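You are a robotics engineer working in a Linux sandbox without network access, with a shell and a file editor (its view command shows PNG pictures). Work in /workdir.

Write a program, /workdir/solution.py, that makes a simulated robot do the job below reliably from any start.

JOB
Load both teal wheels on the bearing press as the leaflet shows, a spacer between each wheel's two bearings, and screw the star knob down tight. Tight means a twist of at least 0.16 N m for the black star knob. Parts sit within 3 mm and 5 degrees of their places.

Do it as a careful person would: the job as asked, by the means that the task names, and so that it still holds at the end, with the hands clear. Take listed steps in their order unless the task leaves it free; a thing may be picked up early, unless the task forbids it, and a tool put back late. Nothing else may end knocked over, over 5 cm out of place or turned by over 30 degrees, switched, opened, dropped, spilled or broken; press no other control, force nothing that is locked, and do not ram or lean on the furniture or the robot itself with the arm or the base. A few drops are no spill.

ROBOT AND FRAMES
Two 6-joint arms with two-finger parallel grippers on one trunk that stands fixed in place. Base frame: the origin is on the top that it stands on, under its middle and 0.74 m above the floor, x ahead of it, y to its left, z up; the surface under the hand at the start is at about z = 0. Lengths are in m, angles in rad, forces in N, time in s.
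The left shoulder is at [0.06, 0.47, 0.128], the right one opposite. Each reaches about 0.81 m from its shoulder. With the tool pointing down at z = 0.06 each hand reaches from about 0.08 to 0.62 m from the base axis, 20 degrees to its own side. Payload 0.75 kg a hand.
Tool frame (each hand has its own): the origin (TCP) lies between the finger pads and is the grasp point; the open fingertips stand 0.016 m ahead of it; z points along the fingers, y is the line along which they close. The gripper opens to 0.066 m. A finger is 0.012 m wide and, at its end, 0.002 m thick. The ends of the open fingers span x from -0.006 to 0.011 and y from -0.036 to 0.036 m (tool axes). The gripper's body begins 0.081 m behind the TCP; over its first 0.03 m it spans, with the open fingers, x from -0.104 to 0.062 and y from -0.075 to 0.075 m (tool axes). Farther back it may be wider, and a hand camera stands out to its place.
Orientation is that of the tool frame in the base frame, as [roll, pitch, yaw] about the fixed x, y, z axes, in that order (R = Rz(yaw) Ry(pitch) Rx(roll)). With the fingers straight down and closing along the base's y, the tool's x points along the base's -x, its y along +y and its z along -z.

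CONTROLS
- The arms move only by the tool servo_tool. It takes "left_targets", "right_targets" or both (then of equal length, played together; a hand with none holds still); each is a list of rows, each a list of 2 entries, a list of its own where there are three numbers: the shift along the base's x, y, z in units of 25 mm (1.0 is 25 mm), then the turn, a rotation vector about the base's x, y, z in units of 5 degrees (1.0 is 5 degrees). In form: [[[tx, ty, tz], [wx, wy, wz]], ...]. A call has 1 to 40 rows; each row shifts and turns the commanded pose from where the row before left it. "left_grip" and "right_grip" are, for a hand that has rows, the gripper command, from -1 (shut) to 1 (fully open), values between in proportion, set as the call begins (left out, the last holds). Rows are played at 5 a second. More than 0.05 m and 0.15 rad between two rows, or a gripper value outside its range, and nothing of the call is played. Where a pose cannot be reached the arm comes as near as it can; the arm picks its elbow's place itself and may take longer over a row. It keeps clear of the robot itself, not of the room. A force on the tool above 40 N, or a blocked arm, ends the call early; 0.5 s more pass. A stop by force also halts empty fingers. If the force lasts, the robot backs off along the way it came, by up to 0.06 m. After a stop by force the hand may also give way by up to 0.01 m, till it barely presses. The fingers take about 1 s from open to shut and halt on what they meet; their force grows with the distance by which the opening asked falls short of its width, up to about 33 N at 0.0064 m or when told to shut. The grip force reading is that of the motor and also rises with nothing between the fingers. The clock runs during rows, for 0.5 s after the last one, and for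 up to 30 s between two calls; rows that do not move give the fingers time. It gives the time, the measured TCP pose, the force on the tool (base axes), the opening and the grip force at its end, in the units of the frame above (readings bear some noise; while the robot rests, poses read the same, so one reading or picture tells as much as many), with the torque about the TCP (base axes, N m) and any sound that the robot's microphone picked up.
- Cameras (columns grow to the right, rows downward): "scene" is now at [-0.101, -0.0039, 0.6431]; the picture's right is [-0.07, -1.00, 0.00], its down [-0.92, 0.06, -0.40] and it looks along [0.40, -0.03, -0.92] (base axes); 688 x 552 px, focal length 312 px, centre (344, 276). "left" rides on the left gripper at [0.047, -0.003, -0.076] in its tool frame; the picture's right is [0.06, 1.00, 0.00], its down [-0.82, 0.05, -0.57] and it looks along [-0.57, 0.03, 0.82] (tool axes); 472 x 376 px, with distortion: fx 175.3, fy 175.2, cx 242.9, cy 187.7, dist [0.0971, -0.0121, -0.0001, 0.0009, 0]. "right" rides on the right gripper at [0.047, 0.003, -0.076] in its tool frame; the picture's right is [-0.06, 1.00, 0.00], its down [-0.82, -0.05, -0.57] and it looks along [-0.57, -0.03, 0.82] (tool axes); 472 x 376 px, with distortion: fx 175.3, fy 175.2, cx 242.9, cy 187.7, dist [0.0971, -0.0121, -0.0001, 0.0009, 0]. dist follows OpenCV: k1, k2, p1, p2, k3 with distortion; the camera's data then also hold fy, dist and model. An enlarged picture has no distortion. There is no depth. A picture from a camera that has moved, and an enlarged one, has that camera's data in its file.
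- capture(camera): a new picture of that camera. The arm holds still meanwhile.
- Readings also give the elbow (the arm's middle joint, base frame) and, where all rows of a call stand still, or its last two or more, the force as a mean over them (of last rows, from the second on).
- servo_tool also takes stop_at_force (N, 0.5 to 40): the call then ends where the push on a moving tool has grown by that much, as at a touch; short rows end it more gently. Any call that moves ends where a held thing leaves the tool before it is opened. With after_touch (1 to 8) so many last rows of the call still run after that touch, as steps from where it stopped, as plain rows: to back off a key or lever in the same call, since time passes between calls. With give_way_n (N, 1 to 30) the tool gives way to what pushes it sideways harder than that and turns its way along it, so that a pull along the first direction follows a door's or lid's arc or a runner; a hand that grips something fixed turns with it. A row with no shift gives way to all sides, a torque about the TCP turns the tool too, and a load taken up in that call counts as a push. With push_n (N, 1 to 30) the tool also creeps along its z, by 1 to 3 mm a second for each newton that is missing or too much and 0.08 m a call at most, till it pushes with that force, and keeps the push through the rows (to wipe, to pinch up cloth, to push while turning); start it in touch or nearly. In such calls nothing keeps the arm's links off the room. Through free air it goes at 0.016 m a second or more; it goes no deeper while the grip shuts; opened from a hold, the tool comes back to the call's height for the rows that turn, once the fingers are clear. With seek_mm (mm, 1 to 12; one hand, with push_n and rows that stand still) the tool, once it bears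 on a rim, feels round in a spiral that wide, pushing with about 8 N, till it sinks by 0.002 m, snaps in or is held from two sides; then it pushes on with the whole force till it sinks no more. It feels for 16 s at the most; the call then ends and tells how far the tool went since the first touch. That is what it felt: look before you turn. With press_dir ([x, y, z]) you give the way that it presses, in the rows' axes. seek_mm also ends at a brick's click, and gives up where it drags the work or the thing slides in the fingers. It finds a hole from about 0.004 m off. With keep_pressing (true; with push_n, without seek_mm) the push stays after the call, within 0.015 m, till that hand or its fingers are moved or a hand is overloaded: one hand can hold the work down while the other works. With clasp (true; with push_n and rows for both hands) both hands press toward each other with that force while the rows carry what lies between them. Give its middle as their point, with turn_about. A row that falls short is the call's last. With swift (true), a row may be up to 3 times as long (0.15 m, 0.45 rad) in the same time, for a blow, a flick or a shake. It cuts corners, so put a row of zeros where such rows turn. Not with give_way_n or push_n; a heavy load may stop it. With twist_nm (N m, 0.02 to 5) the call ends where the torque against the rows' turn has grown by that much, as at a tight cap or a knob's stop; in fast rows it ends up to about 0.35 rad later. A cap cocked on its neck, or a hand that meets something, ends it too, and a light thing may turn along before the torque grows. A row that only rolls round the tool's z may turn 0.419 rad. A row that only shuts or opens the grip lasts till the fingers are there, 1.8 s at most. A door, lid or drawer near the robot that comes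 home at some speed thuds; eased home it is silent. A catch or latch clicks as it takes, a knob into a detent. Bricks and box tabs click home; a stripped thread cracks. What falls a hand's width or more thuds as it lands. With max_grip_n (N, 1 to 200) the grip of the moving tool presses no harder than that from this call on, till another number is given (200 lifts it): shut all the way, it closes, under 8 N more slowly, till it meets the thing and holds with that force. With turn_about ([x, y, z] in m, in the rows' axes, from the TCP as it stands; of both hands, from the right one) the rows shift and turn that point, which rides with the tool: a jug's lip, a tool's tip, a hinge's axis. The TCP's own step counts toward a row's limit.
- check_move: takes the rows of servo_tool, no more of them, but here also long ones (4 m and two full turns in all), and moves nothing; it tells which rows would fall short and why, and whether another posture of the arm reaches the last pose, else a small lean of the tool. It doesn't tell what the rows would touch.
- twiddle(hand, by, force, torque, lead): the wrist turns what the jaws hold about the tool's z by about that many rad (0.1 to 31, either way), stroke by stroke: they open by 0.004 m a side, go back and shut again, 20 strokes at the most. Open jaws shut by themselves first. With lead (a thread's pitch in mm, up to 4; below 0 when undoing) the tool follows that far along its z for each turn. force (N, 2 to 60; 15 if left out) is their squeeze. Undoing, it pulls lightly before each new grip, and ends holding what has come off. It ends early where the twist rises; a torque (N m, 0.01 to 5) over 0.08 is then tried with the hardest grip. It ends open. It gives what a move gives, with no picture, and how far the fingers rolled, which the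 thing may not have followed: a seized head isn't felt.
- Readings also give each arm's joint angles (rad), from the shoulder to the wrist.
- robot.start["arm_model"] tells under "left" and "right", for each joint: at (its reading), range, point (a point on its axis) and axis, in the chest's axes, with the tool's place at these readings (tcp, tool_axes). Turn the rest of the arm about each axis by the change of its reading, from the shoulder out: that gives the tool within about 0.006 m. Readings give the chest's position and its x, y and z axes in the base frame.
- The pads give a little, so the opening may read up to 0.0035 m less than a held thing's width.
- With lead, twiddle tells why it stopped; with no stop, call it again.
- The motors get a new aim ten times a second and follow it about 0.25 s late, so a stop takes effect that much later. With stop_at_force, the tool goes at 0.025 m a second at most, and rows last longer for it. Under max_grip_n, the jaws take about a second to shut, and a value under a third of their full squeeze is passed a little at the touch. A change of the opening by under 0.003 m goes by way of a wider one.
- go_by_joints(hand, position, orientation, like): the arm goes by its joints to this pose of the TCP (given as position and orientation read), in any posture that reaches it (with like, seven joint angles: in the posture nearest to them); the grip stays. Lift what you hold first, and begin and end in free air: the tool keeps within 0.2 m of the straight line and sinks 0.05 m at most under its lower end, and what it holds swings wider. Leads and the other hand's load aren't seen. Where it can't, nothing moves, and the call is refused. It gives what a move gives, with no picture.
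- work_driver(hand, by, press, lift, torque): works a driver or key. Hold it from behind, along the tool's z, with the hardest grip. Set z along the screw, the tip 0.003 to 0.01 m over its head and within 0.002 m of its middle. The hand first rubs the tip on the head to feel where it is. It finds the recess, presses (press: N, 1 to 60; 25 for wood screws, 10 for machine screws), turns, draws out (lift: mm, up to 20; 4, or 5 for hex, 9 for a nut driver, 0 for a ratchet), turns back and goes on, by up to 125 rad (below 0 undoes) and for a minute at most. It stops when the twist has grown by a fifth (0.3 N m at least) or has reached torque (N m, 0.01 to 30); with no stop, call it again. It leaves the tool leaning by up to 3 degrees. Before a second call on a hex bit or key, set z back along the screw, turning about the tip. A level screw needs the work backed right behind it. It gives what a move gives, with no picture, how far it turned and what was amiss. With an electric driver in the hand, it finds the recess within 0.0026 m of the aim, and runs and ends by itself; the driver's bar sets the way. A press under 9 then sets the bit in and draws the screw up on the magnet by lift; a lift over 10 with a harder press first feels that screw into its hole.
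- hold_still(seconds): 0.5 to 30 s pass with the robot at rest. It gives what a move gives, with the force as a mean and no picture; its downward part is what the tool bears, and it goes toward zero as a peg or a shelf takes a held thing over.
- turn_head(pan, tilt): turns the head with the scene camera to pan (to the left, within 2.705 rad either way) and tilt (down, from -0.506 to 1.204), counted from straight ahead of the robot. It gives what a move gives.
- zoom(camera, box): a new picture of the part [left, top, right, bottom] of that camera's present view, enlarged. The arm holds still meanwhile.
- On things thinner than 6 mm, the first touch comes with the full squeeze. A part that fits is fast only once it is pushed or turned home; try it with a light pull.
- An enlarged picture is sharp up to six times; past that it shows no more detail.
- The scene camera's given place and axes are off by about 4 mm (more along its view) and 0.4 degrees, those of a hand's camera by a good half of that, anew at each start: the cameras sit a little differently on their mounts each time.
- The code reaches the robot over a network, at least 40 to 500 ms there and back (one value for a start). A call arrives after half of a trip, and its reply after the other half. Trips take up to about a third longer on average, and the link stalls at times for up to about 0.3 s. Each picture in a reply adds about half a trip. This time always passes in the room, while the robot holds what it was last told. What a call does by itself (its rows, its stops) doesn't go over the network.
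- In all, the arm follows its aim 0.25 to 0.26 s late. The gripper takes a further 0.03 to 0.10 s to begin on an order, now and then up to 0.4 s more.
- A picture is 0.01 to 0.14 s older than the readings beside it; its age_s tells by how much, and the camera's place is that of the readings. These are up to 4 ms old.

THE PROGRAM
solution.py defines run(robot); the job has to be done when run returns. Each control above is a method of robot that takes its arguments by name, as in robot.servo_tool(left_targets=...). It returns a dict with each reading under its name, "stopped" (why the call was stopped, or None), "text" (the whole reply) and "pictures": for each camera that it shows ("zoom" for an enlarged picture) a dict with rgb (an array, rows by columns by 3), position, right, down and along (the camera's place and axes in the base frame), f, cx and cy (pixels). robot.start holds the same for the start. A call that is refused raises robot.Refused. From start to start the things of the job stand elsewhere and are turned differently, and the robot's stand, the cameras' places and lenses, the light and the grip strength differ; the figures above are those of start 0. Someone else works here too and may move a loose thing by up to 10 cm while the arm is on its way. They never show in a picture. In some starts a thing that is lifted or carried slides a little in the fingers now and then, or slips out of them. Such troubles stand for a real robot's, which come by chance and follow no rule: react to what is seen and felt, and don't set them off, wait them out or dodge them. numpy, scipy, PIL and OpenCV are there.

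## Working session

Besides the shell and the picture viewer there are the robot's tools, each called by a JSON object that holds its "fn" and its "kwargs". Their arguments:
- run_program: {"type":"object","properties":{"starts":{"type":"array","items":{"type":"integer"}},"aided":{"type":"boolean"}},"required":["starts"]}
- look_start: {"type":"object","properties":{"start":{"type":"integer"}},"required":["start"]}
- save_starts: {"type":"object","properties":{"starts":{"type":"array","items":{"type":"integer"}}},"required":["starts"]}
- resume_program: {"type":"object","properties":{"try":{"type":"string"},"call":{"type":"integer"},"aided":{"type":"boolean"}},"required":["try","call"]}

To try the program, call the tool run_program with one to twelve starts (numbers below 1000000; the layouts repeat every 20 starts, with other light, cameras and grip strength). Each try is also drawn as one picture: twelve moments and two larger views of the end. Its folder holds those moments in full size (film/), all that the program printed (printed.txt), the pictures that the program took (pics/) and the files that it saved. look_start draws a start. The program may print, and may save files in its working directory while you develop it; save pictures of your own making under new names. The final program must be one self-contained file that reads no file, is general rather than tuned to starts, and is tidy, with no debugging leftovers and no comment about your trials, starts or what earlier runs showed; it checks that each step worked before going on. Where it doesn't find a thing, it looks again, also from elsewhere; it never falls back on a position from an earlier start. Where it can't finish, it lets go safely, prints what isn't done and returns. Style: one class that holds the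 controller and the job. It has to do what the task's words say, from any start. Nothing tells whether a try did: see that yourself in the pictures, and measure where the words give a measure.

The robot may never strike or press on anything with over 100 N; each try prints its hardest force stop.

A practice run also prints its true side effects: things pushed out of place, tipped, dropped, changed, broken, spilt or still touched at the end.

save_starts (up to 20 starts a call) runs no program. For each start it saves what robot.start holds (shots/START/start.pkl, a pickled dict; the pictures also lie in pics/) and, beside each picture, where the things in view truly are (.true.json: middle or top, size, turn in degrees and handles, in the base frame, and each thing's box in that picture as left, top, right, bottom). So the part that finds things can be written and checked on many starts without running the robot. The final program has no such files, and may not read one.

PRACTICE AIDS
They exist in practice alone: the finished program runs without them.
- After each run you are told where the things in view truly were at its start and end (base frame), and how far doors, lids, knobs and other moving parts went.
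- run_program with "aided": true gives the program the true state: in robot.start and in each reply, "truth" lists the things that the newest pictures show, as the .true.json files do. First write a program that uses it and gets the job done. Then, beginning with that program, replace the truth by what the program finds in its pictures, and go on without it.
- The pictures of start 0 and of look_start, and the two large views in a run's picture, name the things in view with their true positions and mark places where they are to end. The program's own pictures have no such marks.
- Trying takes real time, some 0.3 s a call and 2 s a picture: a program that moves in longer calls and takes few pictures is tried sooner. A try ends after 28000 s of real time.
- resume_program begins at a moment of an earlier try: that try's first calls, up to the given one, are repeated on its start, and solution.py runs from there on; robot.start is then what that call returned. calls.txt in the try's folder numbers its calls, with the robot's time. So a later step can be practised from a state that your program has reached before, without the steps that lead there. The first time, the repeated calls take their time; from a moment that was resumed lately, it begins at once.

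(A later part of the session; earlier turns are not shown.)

```bash
cd /workdir && cat src/e_job.py
```

```text
    # ---------------------------------------------------------------- picking

    def choose(self, things, lean, hands):
        """The hand, the thing and the lean that make the best grasp; None if there is none."""
        choices = [(self.grasp_cost(hand, thing, lean, self.obstacles(thing)), hand, thing, lean)
                   for thing in things for hand in hands]
        cost, *choice = min(choices, key=lambda choice: choice[0], default=[np.inf])
        return choice if cost < np.inf else None

    def reaches_rod(self, hand, lean):
        tip = self.press["place"] + ROD * UP
        beyond = 0.012 * unit(flat(tip - self.shoulder(hand)))
        return self.posture(hand, np.r_[(tip + beyond)[:2], TRAVEL], tool_axes(self.outward(hand, tip), lean)) is not None

    def offset(self, hand):
        """How far from its place on the map a hand sees the press."""
        return self.rod[hand]["tip"] - self.press["place"] - ROD * UP if hand in self.rod else np.zeros(3)

    def recognise(self, hand, view, kind, place, axes=np.eye(3)):
        """The loose part of a kind that a hand's picture shows at a place; None if there is none.
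        One on its side is given as if it stood, with its x along its true axis, for a grasp across its middle."""
        place, axes, share = self.examine(view, kind, place, axes)
        offset, eye = self.offset(hand), view["eye"]
        middle = place - HEIGHT[kind] / 2 * axes[:, 2]
        if share < SURE[kind] or self.hides(self.press["place"] + offset, 0.01, eye, middle):
            return None
        floor = self.floor_at(middle - offset) + offset[2]
        if kind in ROLLERS and on_side(axes):
            middle = at_height(eye, middle, floor + RADIUS[kind])
            colour = self.colour_at(view, middle, 2)
            if share < 0.62 or kind != "drift" and np.ptp(colour) > 0.35 * colour.max():
                return None
            return {"kind": kind, "place": middle + (DEPTH[kind] - GIRTH) * UP, "lying": True,
                    "axes": turn(UP * np.arctan2(axes[1, 2], axes[0, 2]))}
        if kind == "spacer":
            # It is too small to tell its distance well by its size, so what it stands on gives its height.
            on_peg = floor - offset[2] < PEG and place[2] - HEIGHT[kind] - offset[2] > PEG - 7 * MM
            place, axes = at_height(eye, place, (PEG + offset[2] if on_peg else floor) + HEIGHT[kind]), np.eye(3)
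            self.say("  spacer on peg", on_peg, "size says %.1f" % ((middle[2] - HEIGHT[kind] / 2 - offset[2]) * 1000))
        return {"kind": kind, "place": place, "axes": axes}

    def hunt(self, kind):
        """Looks for a part from above with the hands' cameras, first where it was last had, and puts it on the map."""
        collar = self.press["place"]
        last = collar if self.left_at is None else self.left_at
        cells = plane(np.zeros(3), (0.13, 0.27, 0.41), np.arange(-0.42, 0.43, 0.14)).reshape(-1, 3)
        spots = [flat(last), flat(collar), *sorted(cells, key=lambda cell: np.linalg.norm(cell - last))]
        known = [thing for thing in self.things if thing["kind"] in (kind, "knob", *ROLLERS)]
        self.tag = "hunt"  # say
        for spot, floor in zip(spots, [BOARD[2], self.floor_at(collar)] + [BOARD[2]] * len(cells)):
            guess = {"kind": kind, "place": spot + (floor + HEIGHT[kind]) * UP, "axes": np.eye(3)}
            hand = min(HANDS, key=lambda hand: np.linalg.norm(spot - self.shoulder(hand)))
            self.take_over(hand)
            tool = self.lookdown(hand, spot)
            if tool is None:
                continue
            view = self.look(hand, guess["place"], 0.1)
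            for place, _ in self.clues(view, kind, guess["place"], 0.08)[:6]:
                mapped = place - flat(self.offset(hand))
                if self.on_bench(mapped) and not any(covers(other, mapped, 0.005) for other in known):
                    thing = self.recognise(hand, self.look(hand, place, 0.005 + 1.6 * RADIUS[kind]), kind, place)
                    if thing:
                        self.say("FOUND", thing)
                        thing["place"] = thing["place"] - flat(self.offset(hand))
                        self.things = [other for other in self.things
                                       if other["kind"] != "peg" or not covers(thing, other["place"], 0)] + [thing]
                        return True
        return False

    def lookdown(self, hand, spot):
        """Brings a hand's camera high over a spot; returns None if the arm can't get there."""
        for side in (0, 1, -1, 2, -2):
            azimuth = self.outward(hand, spot) + 0.9 * side + self.sidestep()
            place, tool = flat(spot - 0.05 * heading(azimuth)) + (TRAVEL + 0.01) * UP, tool_axes(azimuth, LEAN)
            joints = self.posture(hand, place, tool)
            wide = gripper_points(0.066)
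            if (joints is not None and not self.crowding(place + wide[:, :3] @ tool.T, wide[:, 3], self.obstacles())
                    and self.allowed(hand, [joints])):
                self.travel(hand, place, tool, gap=0.066)
                return tool
        return None

    def take_over(self, hand):
        """Gets the other hand out of the way, and this one ready to work over the kit."""
        self.park(HANDS[hand == "left"])
        self.rise(hand)
        self.level[hand] = self.kit_level[hand]

    def candidates(self, kind):
        """The parts to choose from: the one that was dropped or set down, else all of the kind."""
        if self.missing(kind) and (self.left_at is not None or not any(thing["kind"] == kind for thing in self.things)):
            if not self.hunt(kind):
                self.troubles += 1  # a search of the whole bench counts for two tries
                raise RuntimeError(f"a {kind} is nowhere to be seen")
        things = [thing for thing in self.things if thing["kind"] == kind]
        if self.left_at is None:
            return things
        return [min(things, key=lambda thing: apart(thing["place"], self.left_at))]

    def held_lean(self):
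        """The lean of the tool at which the held part would stand upright."""
        axis = self.hold[1][:, 2]
        return np.arctan2(axis[0], -axis[2])

    def fetch(self, kind):
        """Gets a part upright into a hand that reaches the rod. One that lay on its side, is in the wrong
        hand or keeps failing is set down and taken anew."""
        lean = 0 if kind == "knob" else LEAN
        able = [hand for hand in self.rod if self.reaches_rod(hand, lean)]
        if not able:
            raise RuntimeError("no hand reaches the rod")
        failing = bool(self.tried) and self.troubles % 3 == 2
        for _ in range(3):
            if not self.hand:
                things = self.candidates(kind)
                choice = not failing and self.choose(things, lean, able) or self.choose(things, LEAN, HANDS)
                if not choice:
                    raise RuntimeError(f"no {kind} is in reach")
                self.pick(*choice)
            if self.hand in able and abs(self.held_lean() - lean) < 12 * DEG and not failing:
                return
            self.set_down(kind, self.hand if self.hand in able else able[0], lean)
            failing = False
        raise RuntimeError(f"the {kind} doesn't come to sit well in the fingers")

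    def sight_part(self, hand, thing, tool):
        """Looks at a part from above; returns it as the hand sees it."""
        kind, guess = thing["kind"], thing["place"]
        self.travel(hand, self.lookout(thing, tool), tool, 4 * MM, gap=0.066)
        view = self.look(hand, guess, 0.035 + RADIUS[kind])
        hits = []
        for top in (guess[2], *(np.array([0, BOARD[2], PEG]) + HEIGHT[kind])):
            around = at_height(np.array(self.scene["position"]), guess, top)
            hits += [(score / (1 + (np.linalg.norm(place - around) / 0.025) ** 2), place)
                     for place, score in self.clues(view, kind, around, 0.03)]
        places = [place for _, place in sorted(hits, key=lambda hit: -hit[0])[:4]] + [guess]
        seen = next(filter(None, (self.recognise(hand, view, kind, place, thing["axes"]) for place in places)), None)
        if not seen:
            self.phantoms.append(guess)
            raise RuntimeError(f"the {kind} isn't where it was")
        place, axes = seen["place"], seen["axes"]
        slant = angle(axes[:, 2], UP)
        if kind in ("bearing", "wheel") and slant < 5 * DEG and "lying" not in seen:
            righting, tcp = turn_onto(axes[:, 2], UP), view["tool"][0]
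            self.level[hand] = self.kit_level[hand] = righting @ self.level[hand]
            place, axes, view = tcp + righting @ (place - tcp), np.eye(3), self.view_of(hand, view["picture"])
        elif slant < {"wheel": 0, "knob": 9}.get(kind, 16) * DEG:  # nothing on the bench is low enough for less
            axes = stood_up(axes)
        if kind == "wheel":
            axes = self.along_spokes(view, place, axes)
        return dict(seen, place=place, axes=axes)

    def locate(self, view, kind, guess, axes, span, **options):
        """The pose of a part that is known to be within a span of a guess."""
        starts = [guess] + [place for place, _ in self.search(view, "hole" if kind == "knob" else kind, guess, span)[:1]]
        place, axes, share = max((self.fit(view, kind, start, axes, reach=25, **options) for start in starts),
                                 key=lambda found: found[2])
        if share < 0.35:
            raise RuntimeError(f"the {kind} doesn't show where it should be")
        return at_height(view["eye"], place, guess[2]) if kind == "spacer" else place, axes

    def pick(self, hand, thing, lean):
        """Takes a part up and sees how it sits in the fingers."""
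        kind = thing["kind"]
        self.say("---", kind, hand, thing["place"] * 1000, "tilt", thing["axes"][:2, 2] / DEG)
        self.tag = "pick%d" % self.loaded  # say
        self.take_over(hand)
        seen, azimuth = thing, self.outward(hand, thing["place"])
        try:
            azimuth, axes = self.plan_grasp(hand, thing, lean, self.obstacles(thing))
            for _ in range(3):
                seen = self.sight_part(hand, seen, axes)
                prisms = self.obstacles(thing, seen["place"] - thing["place"])
                azimuth, axes = self.plan_grasp(hand, seen, lean, prisms, azimuth)
                if np.linalg.norm(turn_of(axes @ self.pose(hand)[1].T)) < 0.6:
                    break
            else:
                raise RuntimeError(f"the looks at the {kind} don't agree")
        finally:
            self.tried.append((hand, thing["place"], azimuth))
        self.say("  az %.0f" % (azimuth / DEG), "lying" in seen)
        point = self.straddle(hand, seen, axes, self.grasp_point(kind, lean))
        self.grip(hand, 0)
        if not self.holds(hand, kind):
            self.grip(hand, min(self.gap(hand) + 0.012, 0.066))
            raise RuntimeError(f"the fingers didn't close on the {kind}")
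        self.hand, self.hold, self.left_at = hand, (point, self.pose(hand)[1].T @ seen["axes"]), None
        if "lying" in seen:
            across = tool_axes(0, lean - 90 * DEG).T
            self.hold = point - (DEPTH[kind] - GIRTH) * self.hold[1][:, 2] + HEIGHT[kind] / 2 * across[:, 2], across
        thing["kind"] = "peg"
        if not self.glide(hand, 0.05 * UP, 0.04):
            raise RuntimeError(f"the {kind} didn't come up")
        if "lying" not in seen:
            self.sight_held(kind)
        self.say("held", (self.hold[0] - self.grasp_point(kind, lean)) * 1000, (tool_axes(0, lean) @ self.hold[1])[:2, 2] / DEG, "%.1f" % (self.gap(hand) * 1000))

    def straddle(self, hand, thing, axes, point):
        """Lowers the open fingers beside a part, for its top to come to a point of the tool; returns where it came."""
        kind, place, axis = thing["kind"], thing["place"], thing["axes"][:, 2]
        hover = (DEPTH[kind] + 0.015) * axis
        self.move(hand, place - axes @ point + hover, axes, 1 * MM, WIDTH[kind] + (0.008 if kind == "wheel" else 0.012))
        for span in (0.014, 0.008, 0.008):
            if "lying" not in thing:
                view = self.look(hand, place, 0.8 * RADIUS[kind] + span + 0.002)
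                place = self.locate(view, kind, place, thing["axes"], span, tilt=1, twist=3)[0]
            way = place - self.pose(hand)[1] @ point - self.pose(hand)[0]
            if np.linalg.norm(np.cross(way, axis)) < 1 * MM + 2 * MM * np.linalg.norm(flat(axis)):
                break
            self.move(hand, self.pose(hand)[0] + way + hover, axes, 0.7 * MM)
        goal = place - self.pose(hand)[1] @ point
        self.glide(hand, ((goal - self.pose(hand)[0]) @ axis) * axis, 0.02, touch=8)
        if (self.pose(hand)[0] - goal) @ axis > 3.5 * MM:
            self.glide(hand, ((goal - self.aimed_pose(hand)[0]) @ axis - 1 * MM) * axis, 0.01, touch=20)
        self.say("  down", (self.pose(hand)[0] - goal) * 1000)
        short = (self.pose(hand)[0] - goal) @ axis
        if short > (7.5 if kind == "spacer" or "lying" in thing else 3.5) * MM:  # their floor may be higher than thought
            raise RuntimeError(f"the fingers didn't get down beside the {kind}")
        return point - axes.T @ axis * min(short, 1.5 * MM)

    def holds(self, hand, kind):
        return -4 * MM < self.gap(hand) - WIDTH[kind] < 3 * MM

    def sight_held(self, kind):
        """Looks how the part sits in the fingers; returns its place and the picture."""
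        tcp, tool = self.pose(self.hand)
        view = self.look(self.hand, tcp + tool @ self.hold[0], 0.75 * RADIUS[kind] + 0.008)
        tcp, tool = view["tool"]
        place, axes = self.locate(view, kind, tcp + tool @ self.hold[0], tool @ self.hold[1], 0.008,
                                  tilt=0.5 if kind in ("spacer", "bearing") else 4, twist=5)
        self.hold = tool.T @ (place - tcp), tool.T @ axes
        return place, view

    def free_spots(self, kind, near):
        """Yields a part of a kind as it would stand on each free spot of board and table, nearest first."""
        prisms, room = self.obstacles(), RADIUS[kind] + 0.02
        spots = plane(np.zeros(3), np.arange(0.11, 0.45, 0.025), np.arange(-0.36, 0.37, 0.03)).reshape(-1, 3)
        for spot in sorted(spots, key=lambda spot: np.linalg.norm(spot - near)):
            floor = min(self.floor_at(spot - [room, 0, 0]), BOARD[2])
            if not self.crowding(spot[None], room, prisms[prisms[:, 2] > floor]):
                yield {"kind": kind, "place": spot + (floor + HEIGHT[kind]) * UP, "axes": np.eye(3)}

    def set_down(self, kind, receiver, next_lean):
        """Stands the held part on a free spot from which the receiving hand can take it.
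        One that was taken up on its side is turned far enough to settle on its end."""
        hand, prisms = self.hand, self.obstacles()
        lean = np.clip(self.held_lean(), -33 * DEG, LEAN)
        self.take_over(hand)
        self.tag = "set"  # say
        choices = []
        for thing in self.free_spots(kind, [0.22, 0.22 * self.shoulder(hand)[1] + 0.32 * self.shoulder(receiver)[1], 0]):
            cost = self.grasp_cost(hand, thing, lean, prisms) + self.grasp_cost(receiver, thing, next_lean, prisms)
            choices += [(cost, thing)] * bool(cost < np.inf)
            if len(choices) == 16:
                break
        for _, thing in sorted(choices, key=lambda choice: choice[0]):
            _, _, axes, postures = next(self.grasps(hand, thing, lean, prisms))
            if self.allowed(hand, postures):
                break
        else:
            raise RuntimeError(f"there is no place to set the {kind} down")
        self.say("SET DOWN", thing["place"] * 1000, "lean %.0f" % (lean / DEG))
        self.travel(hand, thing["place"] + self.offset(hand) * UP - axes @ self.hold[0] + 0.018 * UP, axes, 3 * MM)
        self.glide(hand, -0.024 * UP, 0.01, touch=8)
        thing["axes"] = stood_up(self.pose(hand)[1] @ self.hold[1])
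        self.grip(hand, WIDTH[kind] + 0.012)
        self.hand, self.left_at = None, thing["place"]
        self.things.append(thing)
        self.rise(hand)

    # ---------------------------------------------------------------- the rod

    def sidestep(self):
        """By how much to change the side from which the rod is looked at, after a failure."""
        return (0, 0.35, -0.35)[self.troubles % 3]

    def sight_rod(self, hand):
        """Learns from two sides where the bare rod stands for this hand, and how the hand truly leans there."""
        tip = self.press["place"] + ROD * UP
        azimuth = self.outward(hand, tip) + self.sidestep()
        axes, sights = tool_axes(azimuth, LEAN), []
        for side in (-1, 1):
            self.travel(hand, tip + 0.055 * UP + 0.045 * side * heading(azimuth), axes, 3 * MM, gap=0.066)
            if side < 0 and not self.calibrate_camera(hand):
                print(f"The {hand} fingertips didn't show well; going on with the camera's given place.")
            view = self.look(hand, tip - 0.03 * UP, 0.05)
            rods = []
            for guess, _ in self.search(view, "collar", tip - ROD * UP, 0.04)[:3]:
                collar, _, share = self.fit(view, "collar", guess, np.eye(3), loose=(10, 10, 10), tilt=1)
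                seen, clarity = self.find_tip(view, collar + ROD * UP, 0.018)
                rods += [(share + clarity, collar, seen)] * bool(share > 0.5 and clarity > 0.3)
            if not rods:
                raise RuntimeError("the rod isn't to be seen")
            _, collar, seen = max(rods, key=lambda rod: rod[0])
            tcp = view["tool"][0]
            sights.append((tcp, view["eye"] - tcp, collar - tcp, seen - tcp))
        righting = np.eye(3)
        for _ in range(3):
            collar, tip = (crossing([(sight[0] + righting @ sight[1], sight[0] + righting @ sight[end]) for sight in sights])
                           for end in (2, 3))
            righting = turn_onto(unit(tip - collar), UP) @ righting
        if abs(np.linalg.norm(tip - collar) - ROD) > 8 * MM:
            raise RuntimeError("the two looks at the rod don't agree")
        self.level[hand] = self.kit_level[hand] = righting @ self.level[hand]
        # Pressing on the tip bends the arm outward, so the aim lies a little inward.
        self.rod[hand] = {"tip": tip, "level": self.level[hand], "aim": -0.7 * MM * unit(flat(tip - self.shoulder(hand)))}
        self.say(hand, "rod", tip * 1000, turn_of(self.level[hand]) / DEG)

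    def sight_tip(self, hand):
        """Finds the rod's tip near where this hand last saw it."""
        tip = self.rod[hand]["tip"]
        for span, least in ((0.011, 0.3), (0.025, 0.4)):
            seen, clarity = self.find_tip(self.look(hand, tip, span + 0.009), tip, span)
            if clarity > least:
                return seen
        raise RuntimeError("the rod's tip isn't where it was")

    def centre_over_rod(self, kind, azimuth, lean):
        """Brings the held part's bore just over the rod's tip."""
        hand, rod = self.hand, self.rod[self.hand]
        self.level[hand] = rod["level"]
        axes = tool_axes(azimuth, lean)
        aside = (0.032 if kind == "wheel" else RADIUS[kind] + 0.016) * heading(azimuth)
        self.travel(hand, rod["tip"] - axes @ self.hold[0] + (HEIGHT[kind] + 0.022) * UP - aside, axes, 2 * MM)
        tip = self.sight_tip(hand)
        over = (HEIGHT[kind] + 0.008) * UP + rod["aim"]
        place = tip + over - axes @ self.hold[0]
        for _ in range(4):
            self.move(hand, place, axes, 0.7 * MM)
            part, view = self.sight_held(kind)
            if kind in BORE:
                tip = self.tip_through_bore(kind, part, view, tip, 2.5 * MM)
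            place = tip + over - view["tool"][1] @ self.hold[0]
            if apart(tip + over, part) < 0.8 * MM:
                break
        rod["tip"] = tip

    def tip_through_bore(self, kind, part, view, guess, span):
        """The rod's tip as it shows through the held part's bore; the guess where it doesn't show."""
        if kind == "wheel":
            view = self.look(self.hand, part, 0.015)
        seen, clarity = self.find_tip(view, guess, span, (kind, part))
        return seen if clarity > 0.3 else guess

    def height(self, aimed=False):
        """How high the held part's top is over the collar, or would be if nothing were in its way."""
        tcp, tool = self.aimed_pose(self.hand) if aimed else self.pose(self.hand)
        return (tcp + tool @ self.hold[0] - self.rod[self.hand]["tip"])[2] + ROD

    def jiggle(self, hand):
        """Presses down lightly and circles a little, to free a part that has caught on an edge."""
        place, axes = self.aimed_pose(hand)
        circle = [2 * MM * heading(a) for a in np.arange(8) * np.pi / 4]
        self.follow(hand, [place - 5 * MM * UP + aside for aside in [0] + circle + [0]], axes)

    def thread(self, kind):
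        """Leads the held part down the rod and lets go of it just over its place."""
        hand, rod = self.hand, self.rod[self.hand]
        touching = ROD + HEIGHT[kind]
        self.tag = "put%d" % self.loaded  # say
        for _ in range(4):
            self.centre_over_rod(kind, self.outward(hand, rod["tip"]) + self.sidestep(), LEAN)
            self.glide(hand, (touching - 0.013 - self.height(aimed=True)) * UP, 0.012)
            self.say("entered %.1f" % ((touching - self.height()) * 1000), "aim", rod["aim"][:2] * 1000)
            if self.height() < touching - 5 * MM:
                break
            part, view = self.sight_held(kind)
            under = part - HEIGHT[kind] * UP
            miss = flat(self.tip_through_bore(kind, part, view, under, 3.5 * MM) - under)
            rod["aim"] = 0.8 * rod["aim"] + 0.4 * miss
        else:
            raise RuntimeError(f"the {kind} didn't go on the rod")
        into_pocket = kind == "bearing" and ORDER[self.loaded - 1] == "wheel"
        release = HOME[self.loaded] + (0.009 if into_pocket or not self.loaded else 0 if kind == "wheel" else 0.003)
        for attempt in range(3):
            if attempt:
                self.jiggle(hand)
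            way = release - self.height(aimed=True)
            if way < -1 * MM:
                self.glide(hand, way * UP, 0.025, touch=10)
            if self.height() < release + 3.5 * MM:
                break
        self.say("release at %.1f" % ((self.height() - HOME[self.loaded]) * 1000), attempt)
        self.grip(hand, WIDTH[kind] + 0.008)

    def height_on_rod(self, kind):
        """How far over its home the last part put on the rod lies; None if it doesn't show there."""
        hand, rod = self.hand, self.rod[self.hand]
        self.level[hand] = rod["level"]
        azimuth = self.outward(hand, rod["tip"]) + self.sidestep()
        self.travel(hand, rod["tip"] + 0.04 * UP - 0.06 * heading(azimuth), tool_axes(azimuth, LEAN), 3 * MM, gap=0.066)
        tip = self.sight_tip(hand)
        home = tip + (HOME[self.loaded] - ROD) * UP
        view = self.look(hand, (home + tip) / 2, 0.8 * RADIUS[kind] + 0.02)
        fits = [self.fit(view, kind, home + rise * UP, np.eye(3), reach=10, loose=(2, 2, 6), tilt=2)
                for rise in np.arange(0, tip[2] - home[2] + HEIGHT[kind], 0.006)]
        place, _, share = max(fits, key=lambda found: found[2])
        on_axis = crossing([(view["eye"], place), (tip, home)])
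        self.say("on rod", kind, (place - home) * 1000, "%.2f" % share, "ray %.1f" % ((on_axis - home)[2] * 1000))
        proud = ((on_axis + place) / 2 - home)[2] - (kind == "spacer") * 2 * MM  # a spacer looks nearer than it is
        return proud if share > 0.4 and apart(on_axis, tip) < 2 * MM and proud > -6 * MM else None

    def tamp(self, kind, proud):
        """Presses the last part down with a fingertip on either side of the rod."""
        hand, tip = self.hand, self.rod[self.hand]["tip"]
        axes = tool_axes(self.outward(hand, tip), LEAN)
        gap = max(WIDTH[kind] / 2 + BORE[kind] - 1 * MM, 0.011)
        self.move(hand, tip + 0.012 * UP - axes @ FINGERTIP, axes, 0.7 * MM, gap)
        for depth in (proud + 3 * MM, -2 * MM, -2 * MM):
            way = tip[2] + HOME[self.loaded] - ROD + depth - (self.aimed_pose(hand)[0] + axes @ FINGERTIP)[2]
            if way < -1 * MM:
                self.glide(hand, way * UP, 0.02, touch=12)
            if depth < 0:
                self.jiggle(hand)
        self.rise(hand)

    def seat(self, kind):
        """Checks the last part on the rod and presses it home if it stands proud; returns whether it is on the rod."""
        self.tag = "check%d" % self.loaded  # say
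        for tamps_left in (2, 1, 0):
            proud = self.height_on_rod(kind)
            if proud is None or proud < 3 * MM:
                return proud is not None
            if tamps_left:
                self.tamp(kind, proud)
        print(f"The {kind} stays {proud / MM:.0f} mm proud; the knob will have to press it home.")
        return True
```

```bash
cd /workdir && cat src/f_work.py src/z_run.py
```

```text
    # ---------------------------------------------------------------- the knob

    def wound_back(self, hand):
        """The azimuth at the rod from which the wrist has the most room to roll clockwise."""
        out = self.rod[hand]["tip"] - self.shoulder(hand)
        return np.arctan2(out[1], out[0]) - 0.5

    def wind(self, hand, by, **options):
        """Rolls the wrist clockwise while the hand sinks with the thread; returns whether it ran through."""
        place, axes = self.aimed_pose(hand)
        end = self.posture(hand, place - PITCH * by / (2 * np.pi) * UP, axes, self.aim[hand])
        return self.play(hand, *self.sweep(hand, self.aim[hand], end + [0, 0, 0, 0, 0, by * self.sense(hand)]), **options)

    def start_knob(self):
        """Sets the held knob on the cone of the rod's tip, turns it into the thread and lets go."""
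        hand, rod = self.hand, self.rod[self.hand]
        azimuth = self.wound_back(hand)
        self.tag = "knob"  # say
        for ahead in (0.7, -1.3, 2.7, 0.7):
            rod["aim"] = ahead * MM * heading(azimuth) - 0.7 * MM * unit(flat(rod["tip"] - self.shoulder(hand)))
            self.centre_over_rod("knob", azimuth, 0)
            self.glide(hand, (ROD + HEIGHT["knob"] - 0.006 - self.height(aimed=True)) * UP, 0.012)
            touched = self.pose(hand)[0]
            self.call("servo_tool", **{hand + "_targets": [[[0, 0, 0], [0, 0, 0]]] * 5}, push_n=6, seek_mm=4)
            self.aim[hand] = self.joints(hand)
            went = self.pose(hand)[0] - touched
            self.say("seek", went * 1000, "sunk %.1f" % ((ROD + HEIGHT["knob"] - self.height()) * 1000), "found at", tool_axes(azimuth, 0).T @ (self.pose(hand)[0] + self.pose(hand)[1] @ self.hold[0] - rod["tip"]) * 1000)
            if self.holds(hand, "knob") and (went[2] < -2 * MM or np.linalg.norm(flat(went)) < 3 * MM):
                break
        else:
            raise RuntimeError("the knob didn't find the rod")
        try:
            self.wind(hand, 5 * LOBE, twist_nm=TIGHT)
        finally:
            self.grip(hand, 0.066)

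    def sight_knob(self):
        """The pose of the knob on the rod and whether the rod's end shows in it; None if it doesn't sit there."""
        hand, rod = self.hand, self.rod[self.hand]
        self.level[hand] = rod["level"]
        top, axes = rod["tip"] + 0.01 * UP, tool_axes(self.wound_back(hand) - abs(self.sidestep()), 0)
        self.rise(hand)
        self.play(hand, *self.sweep(hand, self.aim[hand], np.r_[self.aim[hand][:5], self.reach_for(hand, top, axes)[5]]))
        self.travel(hand, top + 0.04 * UP, axes, 2 * MM, gap=0.066)
        view = self.look(hand, top, 0.035)
        place, axes, share = self.examine(view, "knob", top)
        self.say("knob on rod", (place - rod["tip"]) * 1000, "%.2f" % share)
        if share < 0.4 or np.linalg.norm(place - top) > 0.015 or angle(axes[:, 2], UP) > 12 * DEG:
            return None
        # Seen from aside, the rod's bright end shows in the hole only once the knob is down.
        end, face = self.colour_at(view, place - (HOME[-1] - ROD) * UP, 1.5), self.colour_at(view, place, 9)
        self.say("  end/face", end.mean(), face.mean())
        return place, axes, end.mean() > 1.3 * face.mean()

    def screw(self, top, axes):
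        """Turns the knob at this pose, stroke by stroke, till it is tight."""
        hand = self.hand
        first = self.wound_back(hand)
        valley = np.arctan2(axes[1, 0], axes[0, 0])  # with the camera towards a lobe, the fingers lie in valleys
        place, free = top + self.grasp_point("knob", 0), []
        try:
            for _ in range(16):
                tool = tool_axes(first - (first - valley) % LOBE, 0)
                self.move(hand, np.r_[place[:2], self.pose(hand)[0][2]], tool, gap=0.066)
                self.move(hand, place, tool, 1.5 * MM)
                self.grip(hand, 0)
                if not self.holds(hand, "knob"):
                    raise RuntimeError("the knob isn't between the fingers")
                start = self.joints(hand)[5]
                if self.wind(hand, 4 * LOBE, twist_nm=TIGHT):
                    free.append(self.twist(hand))
                else:
                    while self.aim[hand][5] * self.sense(hand) < 2.95 and self.wind(hand, 0.03):
                        self.say("  twist", self.twist(hand), "%.3f" % self.joints(hand)[5], "free", free)
                        if self.twist(hand) - np.median(free or 0) > 1.6 * TIGHT:
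                            return
                turned = (self.joints(hand)[5] - start) * self.sense(hand)
                self.say("stroke", "%.2f" % turned, (self.pose(hand)[0] - place) * 1000, self.state[hand + "_wrist_force"], self.twist(hand), "%.1f" % (self.gap(hand) * 1000))
                place, valley = place - PITCH * turned / (2 * np.pi) * UP, valley - turned
                self.grip(hand, 0.066)
            raise RuntimeError("the knob doesn't get tight")
        finally:
            self.grip(hand, 0.066)

    def twist(self, hand):
        """The torque with which the hand turns clockwise, seen from above."""
        return self.state[hand + "_torque"][2]

    def fasten(self):
        """Screws the knob down tight and checks that it has come home; returns whether it is on the rod."""
        before = self.sight_knob()
        if before:
            self.screw(*before[:2])
            after = self.sight_knob()
            if not after or not after[2] and (before[0] - after[0])[2] < 5 * MM:
                raise RuntimeError("the knob is tight, but hasn't come down to its place")
        return before is not None

    # ---------------------------------------------------------------- the job

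    def review(self):
        """Surveys the bench anew, and follows the press if it has been moved."""
        before = self.press
        self.tag = "survey"  # say
        self.survey()
        self.say("survey", self.press["place"] * 1000, " ".join("%s%s" % (t["kind"][:2], (t["place"][:2] * 1000).astype(int)) for t in self.things if t["kind"] != "peg"))
        if before and np.linalg.norm(self.press["place"] - before["place"]) > 0.008:
            for rod in self.rod.values():
                rod["tip"] = rod["tip"] + self.press["place"] - before["place"]
        for hand in HANDS:
            if not self.loaded and hand not in self.rod and self.reaches_rod(hand, LEAN):
                self.tag = "rod"  # say
                self.take_over(hand)
                self.sight_rod(hand)

    def finish(self, kind):
        """Sees to it that the part just let go of is home; returns whether it is on the rod at all."""
        return self.hand in self.rod and (self.fasten() if kind == "knob" else self.seat(kind))

    def load(self, kind):
        """Takes the job on from where it stands till the next part is home."""
        if self.hand and not self.holds(self.hand, kind):
            if self.finish(kind):
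                return
            self.hand = None
        self.fetch(kind)
        if kind == "knob":
            self.start_knob()
        else:
            self.thread(kind)
        if not self.finish(kind):
            raise RuntimeError(f"the {kind} isn't on the rod")

    def attempt(self, action, *arguments):
        """Runs an action; tells what went wrong, if anything, and returns whether it went through."""
        try:
            action(*arguments)
            return True
        except (RuntimeError, ValueError, self.robot.Refused) as trouble:
            print(f"Step {self.loaded + 1}: {trouble}.")
            self.say("TROUBLE", trouble)
            return False

    def let_go(self):
        """Puts down what is still held, and takes the hands clear."""
        if self.hand and self.holds(self.hand, ORDER[self.loaded]):
            self.attempt(self.set_down, ORDER[self.loaded], self.hand, LEAN)
        for hand in HANDS:
            self.attempt(self.park, hand)

    def work(self):
        while self.loaded < len(ORDER) and self.troubles < 9:
            mapped = (self.loaded and not self.troubles) or self.attempt(self.review)
            if mapped and self.attempt(self.load, ORDER[self.loaded]):
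                self.loaded += 1
                self.hand, self.left_at, self.tried, self.phantoms, self.troubles = None, None, [], [], 0
            else:
                self.troubles += 1
                if self.hand and self.left_at is None and not self.holds(self.hand, ORDER[self.loaded]):
                    self.left_at = self.pose(self.hand)[0]
        self.let_go()
        if self.loaded < len(ORDER):
            print("Not done: " + ", ".join(ORDER[self.loaded:]) + " still to be put on, and the knob to be tightened.")
        else:
            print("Both wheels are loaded and the knob is tight.")


def run(robot):
    WheelPress(robot).work()
```

```bash
cd /workdir && cp -r src src_039 && cat t28.py && cat dev/devtail.py && cat dev/x8.py && ls; ls runs 2>/dev/null | tail
```

```text
exec(open('/workdir/show.py').read().split('if __name__')[0])
np.set_printoptions(precision=0,suppress=True,linewidth=200)
for run in sys.argv[1:]:
    D=load(run); print(run)
    rd=lambda r,h: Rotation.from_euler('xyz',r[h+'_orientation']).as_matrix()
    C={h:rd(D['log'][0][2],h) for h in HANDS}; last=D['log'][0][2]
    for i,(n,k,r) in enumerate(D['log']):
        if n!='servo_tool': continue
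        for h in HANDS:
            if h+'_targets' not in k: continue
            rows=np.array(k[h+'_targets']); before=C[h].copy()
            for w in rows[:,1]: C[h]=turn(w*5*DEG)@C[h]
            if 'seek_mm' in k: print(i,'SEEK',r['stopped'],'|',[l for l in r['text'].split('\n') if 'command' in l or 'went' in l or 'felt' in l], (C[h][:,2]-rd(r,h)[:,2])*1000)
            if 'now the measured' in r['text']: C[h]=rd(r,h)
            tot=np.linalg.norm(rows[:,1].sum(0))*5*DEG
            if r.get('tag')=='knob' and tot>3:
                print(i,h,'roll %.1f gap %.0f'%(tot,r[h+'_finger_gap']*1000),'delta before',(before[:,2]-rd(last,h)[:,2])[:2]*1000,'cmd z change',(C[h][:,2]-before[:,2])[:2]*1000,'read z change',(rd(r,h)[:,2]-rd(last,h)[:,2])[:2]*1000,'pos change',(np.array(r[h+'_position'])-last[h+'_position'])*1000,(r['stopped'] or '')[:40])
        last=r

import pickle, traceback
np.set_printoptions(precision=2, suppress=True, linewidth=200)
class Dev(WheelPress):
    def __init__(s,robot):
        s.log=[('start',{},robot.start)]; s.fits=[]; s.tag=None; s.truth={}
        if 'RESUME' in globals():
            import base64,zlib
            start,snap,scene=pickle.loads(zlib.decompress(base64.b64decode(RESUME))); now=robot.start
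            for p in list(start['pictures'].values())+[scene]: p['rgb']=np.zeros(p['shape'],np.uint8)
            robot.start=start; s.log=[('start',{},start)]; WheelPress.__init__(s,robot); s.state=now; s.scene=scene
            s.aim={h:s.joints(h) for h in HANDS}
            if snap: s.__dict__.update(pickle.loads(snap))
        else: WheelPress.__init__(s,robot)
    def call(s,name,**k):
        r=WheelPress.call(s,name,**k); r['tag']=s.tag; r['aim']=dict(s.aim); r['snap']=s.snap()
        if 'pictures' in r:
            for p in r['pictures'].values(): p['n']=len(s.log)
        s.log.append((name,k,r))
        if r.get('stopped'): print('  [%d] STOP'%(len(s.log)-1),name,r['stopped'][:70])
        return r
    def fit(s,view,shape,place,axes,reach=12,**k):
        k["reach"]=reach
        o=WheelPress.fit(s,view,shape,place,axes,**k)
        s.fits.append(dict(n=view['picture'].get('n',0),view={a:b for a,b in view.items() if a not in('image','picture')},shape=shape,guess=(place,axes),k=k,out=o,tag=s.tag))
        return o
    def find_tip(s,view,guess,span,hole=None):
        o=WheelPress.find_tip(view,guess,span,hole)
        s.fits.append(dict(n=view['picture'].get('n',0),view={a:b for a,b in view.items() if a not in('image','picture')},shape=arc(3.1,0,ANY,16),guess=(guess,span,hole),k='tip',out=(o[0],np.eye(3),o[1]+.2),tag=s.tag))
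        s.say('  tip',(o[0]-guess)[:2]*1000,'%.2f'%o[1],*(['off part',(o[0]-hole[1])*1000] if hole else []))
        return o
    def examine(s,view,kind,place,*a):
        n=len(s.fits); o=WheelPress.examine(s,view,kind,place,*a); del s.fits[n:-1]
        if view['tool'] is not None: s.say('  examine',kind,o[0]*1000,'tilt',o[1][:2,2]/DEG,'%.2f'%o[2])
        return o
    def snap(s): return pickle.dumps({k:v for k,v in s.__dict__.items() if k not in('robot','state','log','fits','tag','truth','scene','start')})
    def say(s,*a): print('[%d %.0fs]'%(len(s.log)-1,s.state['time']),*a)
    def true(s,word): return [np.array(t['centre'][:2]+[t['foot_top_z'][1]]) for t in s.robot.start['truth'] if word in t['name']]
    def save(s):
        for n,k,r in s.log[1:]:
            for p in r.get('pictures',{}).values():
                if 'rgb' in p: p['png']=cv2.imencode('.png',p.pop('rgb')[...,::-1])[1]
        pickle.dump(dict(log=s.log,fits=s.fits,end=s.snap()),open('log.pkl','wb'))
def run(robot):
    g=Dev(robot)
    try: experiment(g)
    except Exception: print("FAIL"," <- ".join(f.name for f in traceback.extract_tb(__import__("sys").exc_info()[2])[::-1]),traceback.format_exc().splitlines()[-1])
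    g.save()
    print(' \n'*1200)
def experiment(g):
    g.work(); g.say('END',g.loaded)
__pycache__
bores.pkl
build.sh
dev
looks.pkl
m.png
m1.png
mk.py
mont.py
p.sh
pics
plot.py
res.py
runs
shots
show.py
solution.py
src
src_033
src_038
src_039
src_old
start0
t1.py
t10.py
t11.py
t12.py
t13.py
t14.py
t15.py
t16.py
t17.py
t18.py
t19.py
t2.py
t20.py
t21.py
t22.py
t23.py
t24.py
t25.py
t26.py
t27.py
t28.py
t29.py
t3.py
t30.py
t31.py
t32.py
t33.py
t4.py
t5.py
t6.py
t7.py
t8.py
t9.py
t_pnp.py
t_truth.py
038_start201
038_start204
038_start208
038_start209
038_start211
039_start212
039_start213
039_start214
039_start215
039_start216
```

```bash
cd /workdir && python3 t28.py 039_start216 039_start212 039_start214 2>&1 | head -60; cat show.py | head -30; cat t33.py
```

```text
039_start216
557 SEEK stopped in row 5 (right hand): it sank and bears again, or is held from two sides; the commanded pose is now the measured one | ['the right tool went since the first touch: [0.0011, 0.0024, -0.0035]', 'stopped in row 5 (right hand): it sank and bears again, or is held from two sides; the commanded pose is now the measured one'] [-7. 35.  4.]
558 right roll 4.6 gap 34 delta before [0. 0.] cmd z change [1. 0.] read z change [-25. -17.] pos change [ 1.  0. -0.] 
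562 right roll 4.6 gap 66 delta before [16. -4.] cmd z change [-1.  1.] read z change [ 19. -30.] pos change [  0.   3. -13.] 
571 right roll 4.2 gap 35 delta before [-10.  32.] cmd z change [-26. -46.] read z change [-62. -41.] pos change [ 7. -4.  0.] 
573 right roll 4.2 gap 66 delta before [31. 25.] cmd z change [ 6. 32.] read z change [47. 21.] pos change [  3.   0. -12.] 
578 right roll 4.2 gap 36 delta before [-4. 47.] cmd z change [-16. -63.] read z change [-46. -54.] pos change [10. -6.  5.] 
580 right roll 4.2 gap 66 delta before [28. 13.] cmd z change [11. 40.] read z change [50. 18.] pos change [  3.  -1. -10.] 
586 right roll 4.2 gap 0 delta before [-11.  42.] cmd z change [-12. -99.] read z change [-22. -57.] pos change [-3.  7. -1.] stopped in row 29 (right hand): the held
640 right roll 4.6 gap 66 delta before [-3. 32.] cmd z change [17. 36.] read z change [-9. 44.] pos change [ 7. -0. -9.] 
645 right roll 4.2 gap 29 delta before [12. 68.] cmd z change [-84. -72.] read z change [-48. -20.] pos change [-5. 10.  1.] 
647 right roll 4.2 gap 66 delta before [-5. 35.] cmd z change [78. 52.] read z change [50. 28.] pos change [ 1. -1. -9.] 
651 right roll 4.2 gap 34 delta before [14. 64.] cmd z change [-72. -68.] read z change [-37. -48.] pos change [ 8. -3.  1.] 
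653 right roll 4.2 gap 66 delta before [-7. 29.] cmd z change [68. 43.] read z change [39. 17.] pos change [  3.   1. -13.] 
657 right roll 4.2 gap 34 delta before [13. 67.] cmd z change [-76. -70.] read z change [-47. -54.] pos change [-1.  0.  1.] 
659 right roll 4.2 gap 66 delta before [-6. 31.] cmd z change [72. 49.] read z change [46. 22.] pos change [  8.  -0. -12.] 
663 right roll 4.2 gap 34 delta before [12. 67.] cmd z change [-79. -68.] read z change [-54. -42.] pos change [-3.  3.  1.] 
665 right roll 4.2 gap 66 delta before [-5. 31.] cmd z change [76. 45.] read z change [51. 20.] pos change [  3.  -0. -12.] 
668 right roll 4.2 gap 34 delta before [14. 72.] cmd z change [-81. -72.] read z change [-58. -47.] pos change [-3.  2.  2.] 
670 right roll 4.2 gap 66 delta before [-5. 37.] cmd z change [78. 52.] read z change [53. 34.] pos change [ 4.  0. -9.] 
675 right roll 4.2 gap 34 delta before [10. 65.] cmd z change [-67. -70.] read z change [-47. -38.] pos change [-6.  4.  0.] 
677 right roll 4.2 gap 66 delta before [-5. 34.] cmd z change [63. 49.] read z change [41. 28.] pos change [  3.   1. -11.] 
680 right roll 4.2 gap 34 delta before [12. 68.] cmd z change [   1. -127.] read z change [ 13. -59.] pos change [ 1.  2. -0.] stopped in row 20 (right hand): the torq
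039_start212
442 SEEK stopped in row 5 (right hand): it sank and bears again, or is held from two sides; the commanded pose is now the measured one | ['the right tool went since the first touch: [0.0038, -0.0007, -0.005]', 'stopped in row 5 (right hand): it sank and bears again, or is held from two sides; the commanded pose is now the measured one'] [-4.  1.  0.]
443 right roll 4.6 gap 34 delta before [0. 0.] cmd z change [1. 0.] read z change [-24. -29.] pos change [ 8. -4. -1.] 
447 right roll 4.6 gap 66 delta before [16.  1.] cmd z change [-1.  1.] read z change [ 22. -25.] pos change [  0.   3. -11.] 
457 right roll 4.2 gap 34 delta before [-11.  -2.] cmd z change [25. -1.] read z change [-13. -16.] pos change [ 1.  0. -1.] 
459 right roll 4.2 gap 66 delta before [30. 14.] cmd z change [-5. 36.] read z change [23. 31.] pos change [ 2.  1. 10.] 
463 right roll 4.2 gap 34 delta before [-9. -8.] cmd z change [24.  2.] read z change [-12. -17.] pos change [-1.  0. -2.] 
465 right roll 4.2 gap 66 delta before [27. 15.] cmd z change [-3. 32.] read z change [20. 29.] pos change [3. 1. 6.] 
468 right roll 4.2 gap 36 delta before [-9. -3.] cmd z change [21. -1.] read z change [-17. -17.] pos change [ 0.  0. -1.] 
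470 right roll 4.2 gap 65 delta before [30. 11.] cmd z change [ 0. 41.] read z change [29. 28.] pos change [2. 1. 7.] 
473 right roll 4.2 gap 34 delta before [-11.   2.] cmd z change [25. -3.] read z change [-13. -15.] pos change [ 3.  0. -1.] 
475 right roll 4.2 gap 66 delta before [27. 14.] cmd z change [-6. 40.] read z change [21. 38.] pos change [3. 1. 9.] 
479 right roll 4.2 gap 35 delta before [-7.  6.] cmd z change [23. -5.] read z change [-11. -15.] pos change [ 2.  0. -1.] 
481 right roll 4.2 gap 66 delta before [29. 16.] cmd z change [-2. 43.] read z change [29. 40.] pos change [2. 2. 9.] 
486 right roll 4.2 gap 36 delta before [-8. -2.] cmd z change [16. -7.] read z change [-17. -22.] pos change [ 1.  1. -1.] 
488 right roll 4.2 gap 66 delta before [26. 13.] cmd z change [ 3. 44.] read z change [30. 36.] pos change [3. 1. 8.] 
491 right roll 4.2 gap 34 delta before [-7.  4.] cmd z change [11. -8.] read z change [-22. -20.] pos change [ 2.  1. -1.] 
493 right roll 4.2 gap 66 delta before [29. 15.] cmd z change [12. 47.] read z change [42. 42.] pos change [ 2.  1. 12.] 
497 right roll 4.2 gap 34 delta before [-9. -6.] cmd z change [  3. -15.] read z change [ -7. -21.] pos change [-1. -1. -1.] stopped in row 28 (right hand): the torq
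503 right roll 3.2 gap 66 delta before [-5. -7.] cmd z change [-1. -1.] read z change [-23. -47.] pos change [1. 1. 1.] 
039_start214
535 SEEK stopped in row 5 (right hand): it sank and bears again, or is held from two sides; the commanded pose is now the measured one | ['the right tool went since the first touch: [-0.0001, 0.0013, -0.0031]', 'stopped in row 5 (right hand): it sank and bears again, or is held from two sides; the commanded pose is now the measured one'] [ -4. -17.  -0.]
536 right roll 4.6 gap 34 delta before [0. 0.] cmd z change [ 1. -0.] read z change [-21. -21.] pos change [ 1. -0. -1.] 
540 right roll 4.7 gap 66 delta before [18.  3.] cmd z change [-1.  1.] read z change [ 24. -20.] pos change [ -0.   2. -11.] 
550 right roll 4.2 gap 35 delta before [-19.  -0.] cmd z change [ 23. -26.] read z change [ -6. -14.] pos change [-0.  0. -2.] 
552 right roll 4.2 gap 66 delta before [21. -1.] cmd z change [-3. 59.] read z change [31. 26.] pos change [4. 1. 7.] 
556 right roll 4.2 gap 35 delta before [-24.   4.] cmd z change [ 32. -26.] read z change [ -6. -10.] pos change [-1.  2. -1.] 
558 right roll 4.2 gap 66 delta before [17. -1.] cmd z change [-16.  63.] read z change [10. 29.] pos change [3. 1. 5.] 
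561 right roll 4.2 gap 34 delta before [-23.   3.] cmd z change [ 33. -25.] read z change [ -4. -18.] pos change [ 0. -1. -1.] 
563 right roll 4.2 gap 66 delta before [18.  1.] cmd z change [-14.  62.] read z change [13. 34.] pos change [2. 1. 6.] 
566 right roll 4.2 gap 35 delta before [-24.   1.] cmd z change [ 35. -23.] read z change [ -0. -15.] pos change [ 1. -0. -1.] 
568 right roll 4.2 gap 65 delta before [13. -4.] cmd z change [-16.  60.] read z change [ 1. 15.] pos change [2. 0. 6.] 
572 right roll 4.2 gap 35 delta before [-20.   6.] cmd z change [ 32. -25.] read z change [  2. -10.] pos change [-2.  2. -1.] 
574 right roll 4.2 gap 65 delta before [21.  1.] cmd z change [-13.  63.] read z change [15. 30.] pos change [3. 0. 5.] 
578 right roll 4.2 gap 34 delta before [-19.   7.] cmd z change [ 29. -26.] read z change [ -2. -15.] pos change [-0.  0. -1.] 
580 right roll 4.2 gap 66 delta before [14. -2.] cmd z change [-9. 63.] read z change [10. 25.] pos change [2. 0. 4.] 
583 right roll 4.2 gap 36 delta before [-21.   0.] cmd z change [ 30. -23.] read z change [ -7. -21.] pos change [ 0. -0. -1.] 
"""show.py run cols width sel...   sel: tag or call number or a-b"""
import sys
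src=''.join(open(f).read() for f in sorted(__import__('glob').glob('src/[a-y]_*.py'))); exec(src)
import pickle,glob
WheelPress.gain={c:np.ones(3,np.float32) for c in ('scene','left','right')}
def load(run):
    D=pickle.load(open((glob.glob(f'runs/{run}/log.pkl')+glob.glob(f'runs/{run}*/log.pkl'))[0],'rb'))
    for n,k,r in D['log'][1:]:
        for p in r.get('pictures',{}).values():
            if 'png' in p: p['rgb']=cv2.imdecode(p['png'],1)[...,::-1]
    return D
def pic(D,n): return list(D['log'][n][2]['pictures'].values())[0]
def view(D,f): return dict(f['view'],picture=pic(D,f['n']),image=pic(D,f['n'])['rgb'].astype(np.float32)/255)
def dots(im,v,shape,p,A,col,sc):
    E=WheelPress.outline(shape,A.T@(v['eye']-p)) if isinstance(shape,str) else shape
    for q in project(v,p+E[:,:3]@A.T): cv2.circle(im,tuple(np.round(((q+.5)*sc-.5)*16).astype(int)),14,col,-1,cv2.LINE_AA,4)
def tile(D,n,w,over=True,fits=None):
    im=np.ascontiguousarray(pic(D,n)['rgb'][...,::-1]); sc=w/im.shape[1]; im=cv2.resize(im,(w,int(w*.8)),interpolation=cv2.INTER_CUBIC if sc>1 else cv2.INTER_AREA); txt=''
    for f in (D['fits'] if fits is None else fits):
        if f['n']==n and over:
            dots(im,f['view'],f['shape'],f['out'][0],f['out'][1],(0,255,0) if f['out'][2]>.5 else (255,0,255),sc); txt+=' %.2f'%f['out'][2]
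    cv2.putText(im,f"{n} {D['log'][n][2].get('tag')}{txt[-25:]}",(3,13),0,.45,(0,255,255),1,cv2.LINE_AA); return im
def sheet(ims,cols,out='m.png'):
    ims=ims+[np.zeros_like(ims[0])]*(-len(ims)%cols); cv2.imwrite(out,np.vstack([np.hstack(ims[i:i+cols]) for i in range(0,len(ims),cols)]))
def select(D,sel):
    N=[i for i,(n,k,r) in enumerate(D['log']) if i and r.get('pictures')]; out=[]
    for s in sel:
        if s[0].isdigit(): a=s.split('-'); out+=[i for i in N if int(a[0])<=i<=int(a[-1])]
        else: out+=[i for i in N if s in str(D['log'][i][2].get('tag'))]
    return out
exec(open('/workdir/show.py').read().split('if __name__')[0])
np.set_printoptions(precision=2,suppress=True,linewidth=200)
class Rb: pass
r=Rb(); r.start=pickle.load(open('shots/16/start.pkl','rb')); g=WheelPress(r)
print(g.arm['right']['range'])
for lean in (0,LEAN):
  for d in np.arange(.44,.64,.01):
    h='right'; tip=g.shoulder(h)*[1,1,0]+d*heading(1.2)
    ax=tool_axes(g.outward(h,tip),lean); o=[]
    for z in (.157,.19,.2):
        q=g.posture(h,tip+z*UP,ax)
        if q is None: o.append('--'); continue
        J=g.forward(h,q)[2]; de=np.linalg.solve(J,[0,0,-1,0,0,0]); back=TAKE_UP*np.where(de>-.2,1,-1)
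        o.append('elbow %.2f desc %.1f dip %.1f'%(q[2],de[1],(J@back)[2]*1000))
    print('%.0f %.2f'%(lean/DEG,d),' | '.join(o))
import json
for n in range(20):
    T=json.load(open(glob.glob(f'shots/{n}/**/*scene*.true.json',recursive=True)[0])); T=T if isinstance(T,list) else T['things']
    p=np.array([t for t in T if t['name']=='bearing press'][0]['centre'])
    print(n,p[:2],'%.3f %.3f'%tuple(apart(p,g.shoulder(h)) for h in HANDS))
```

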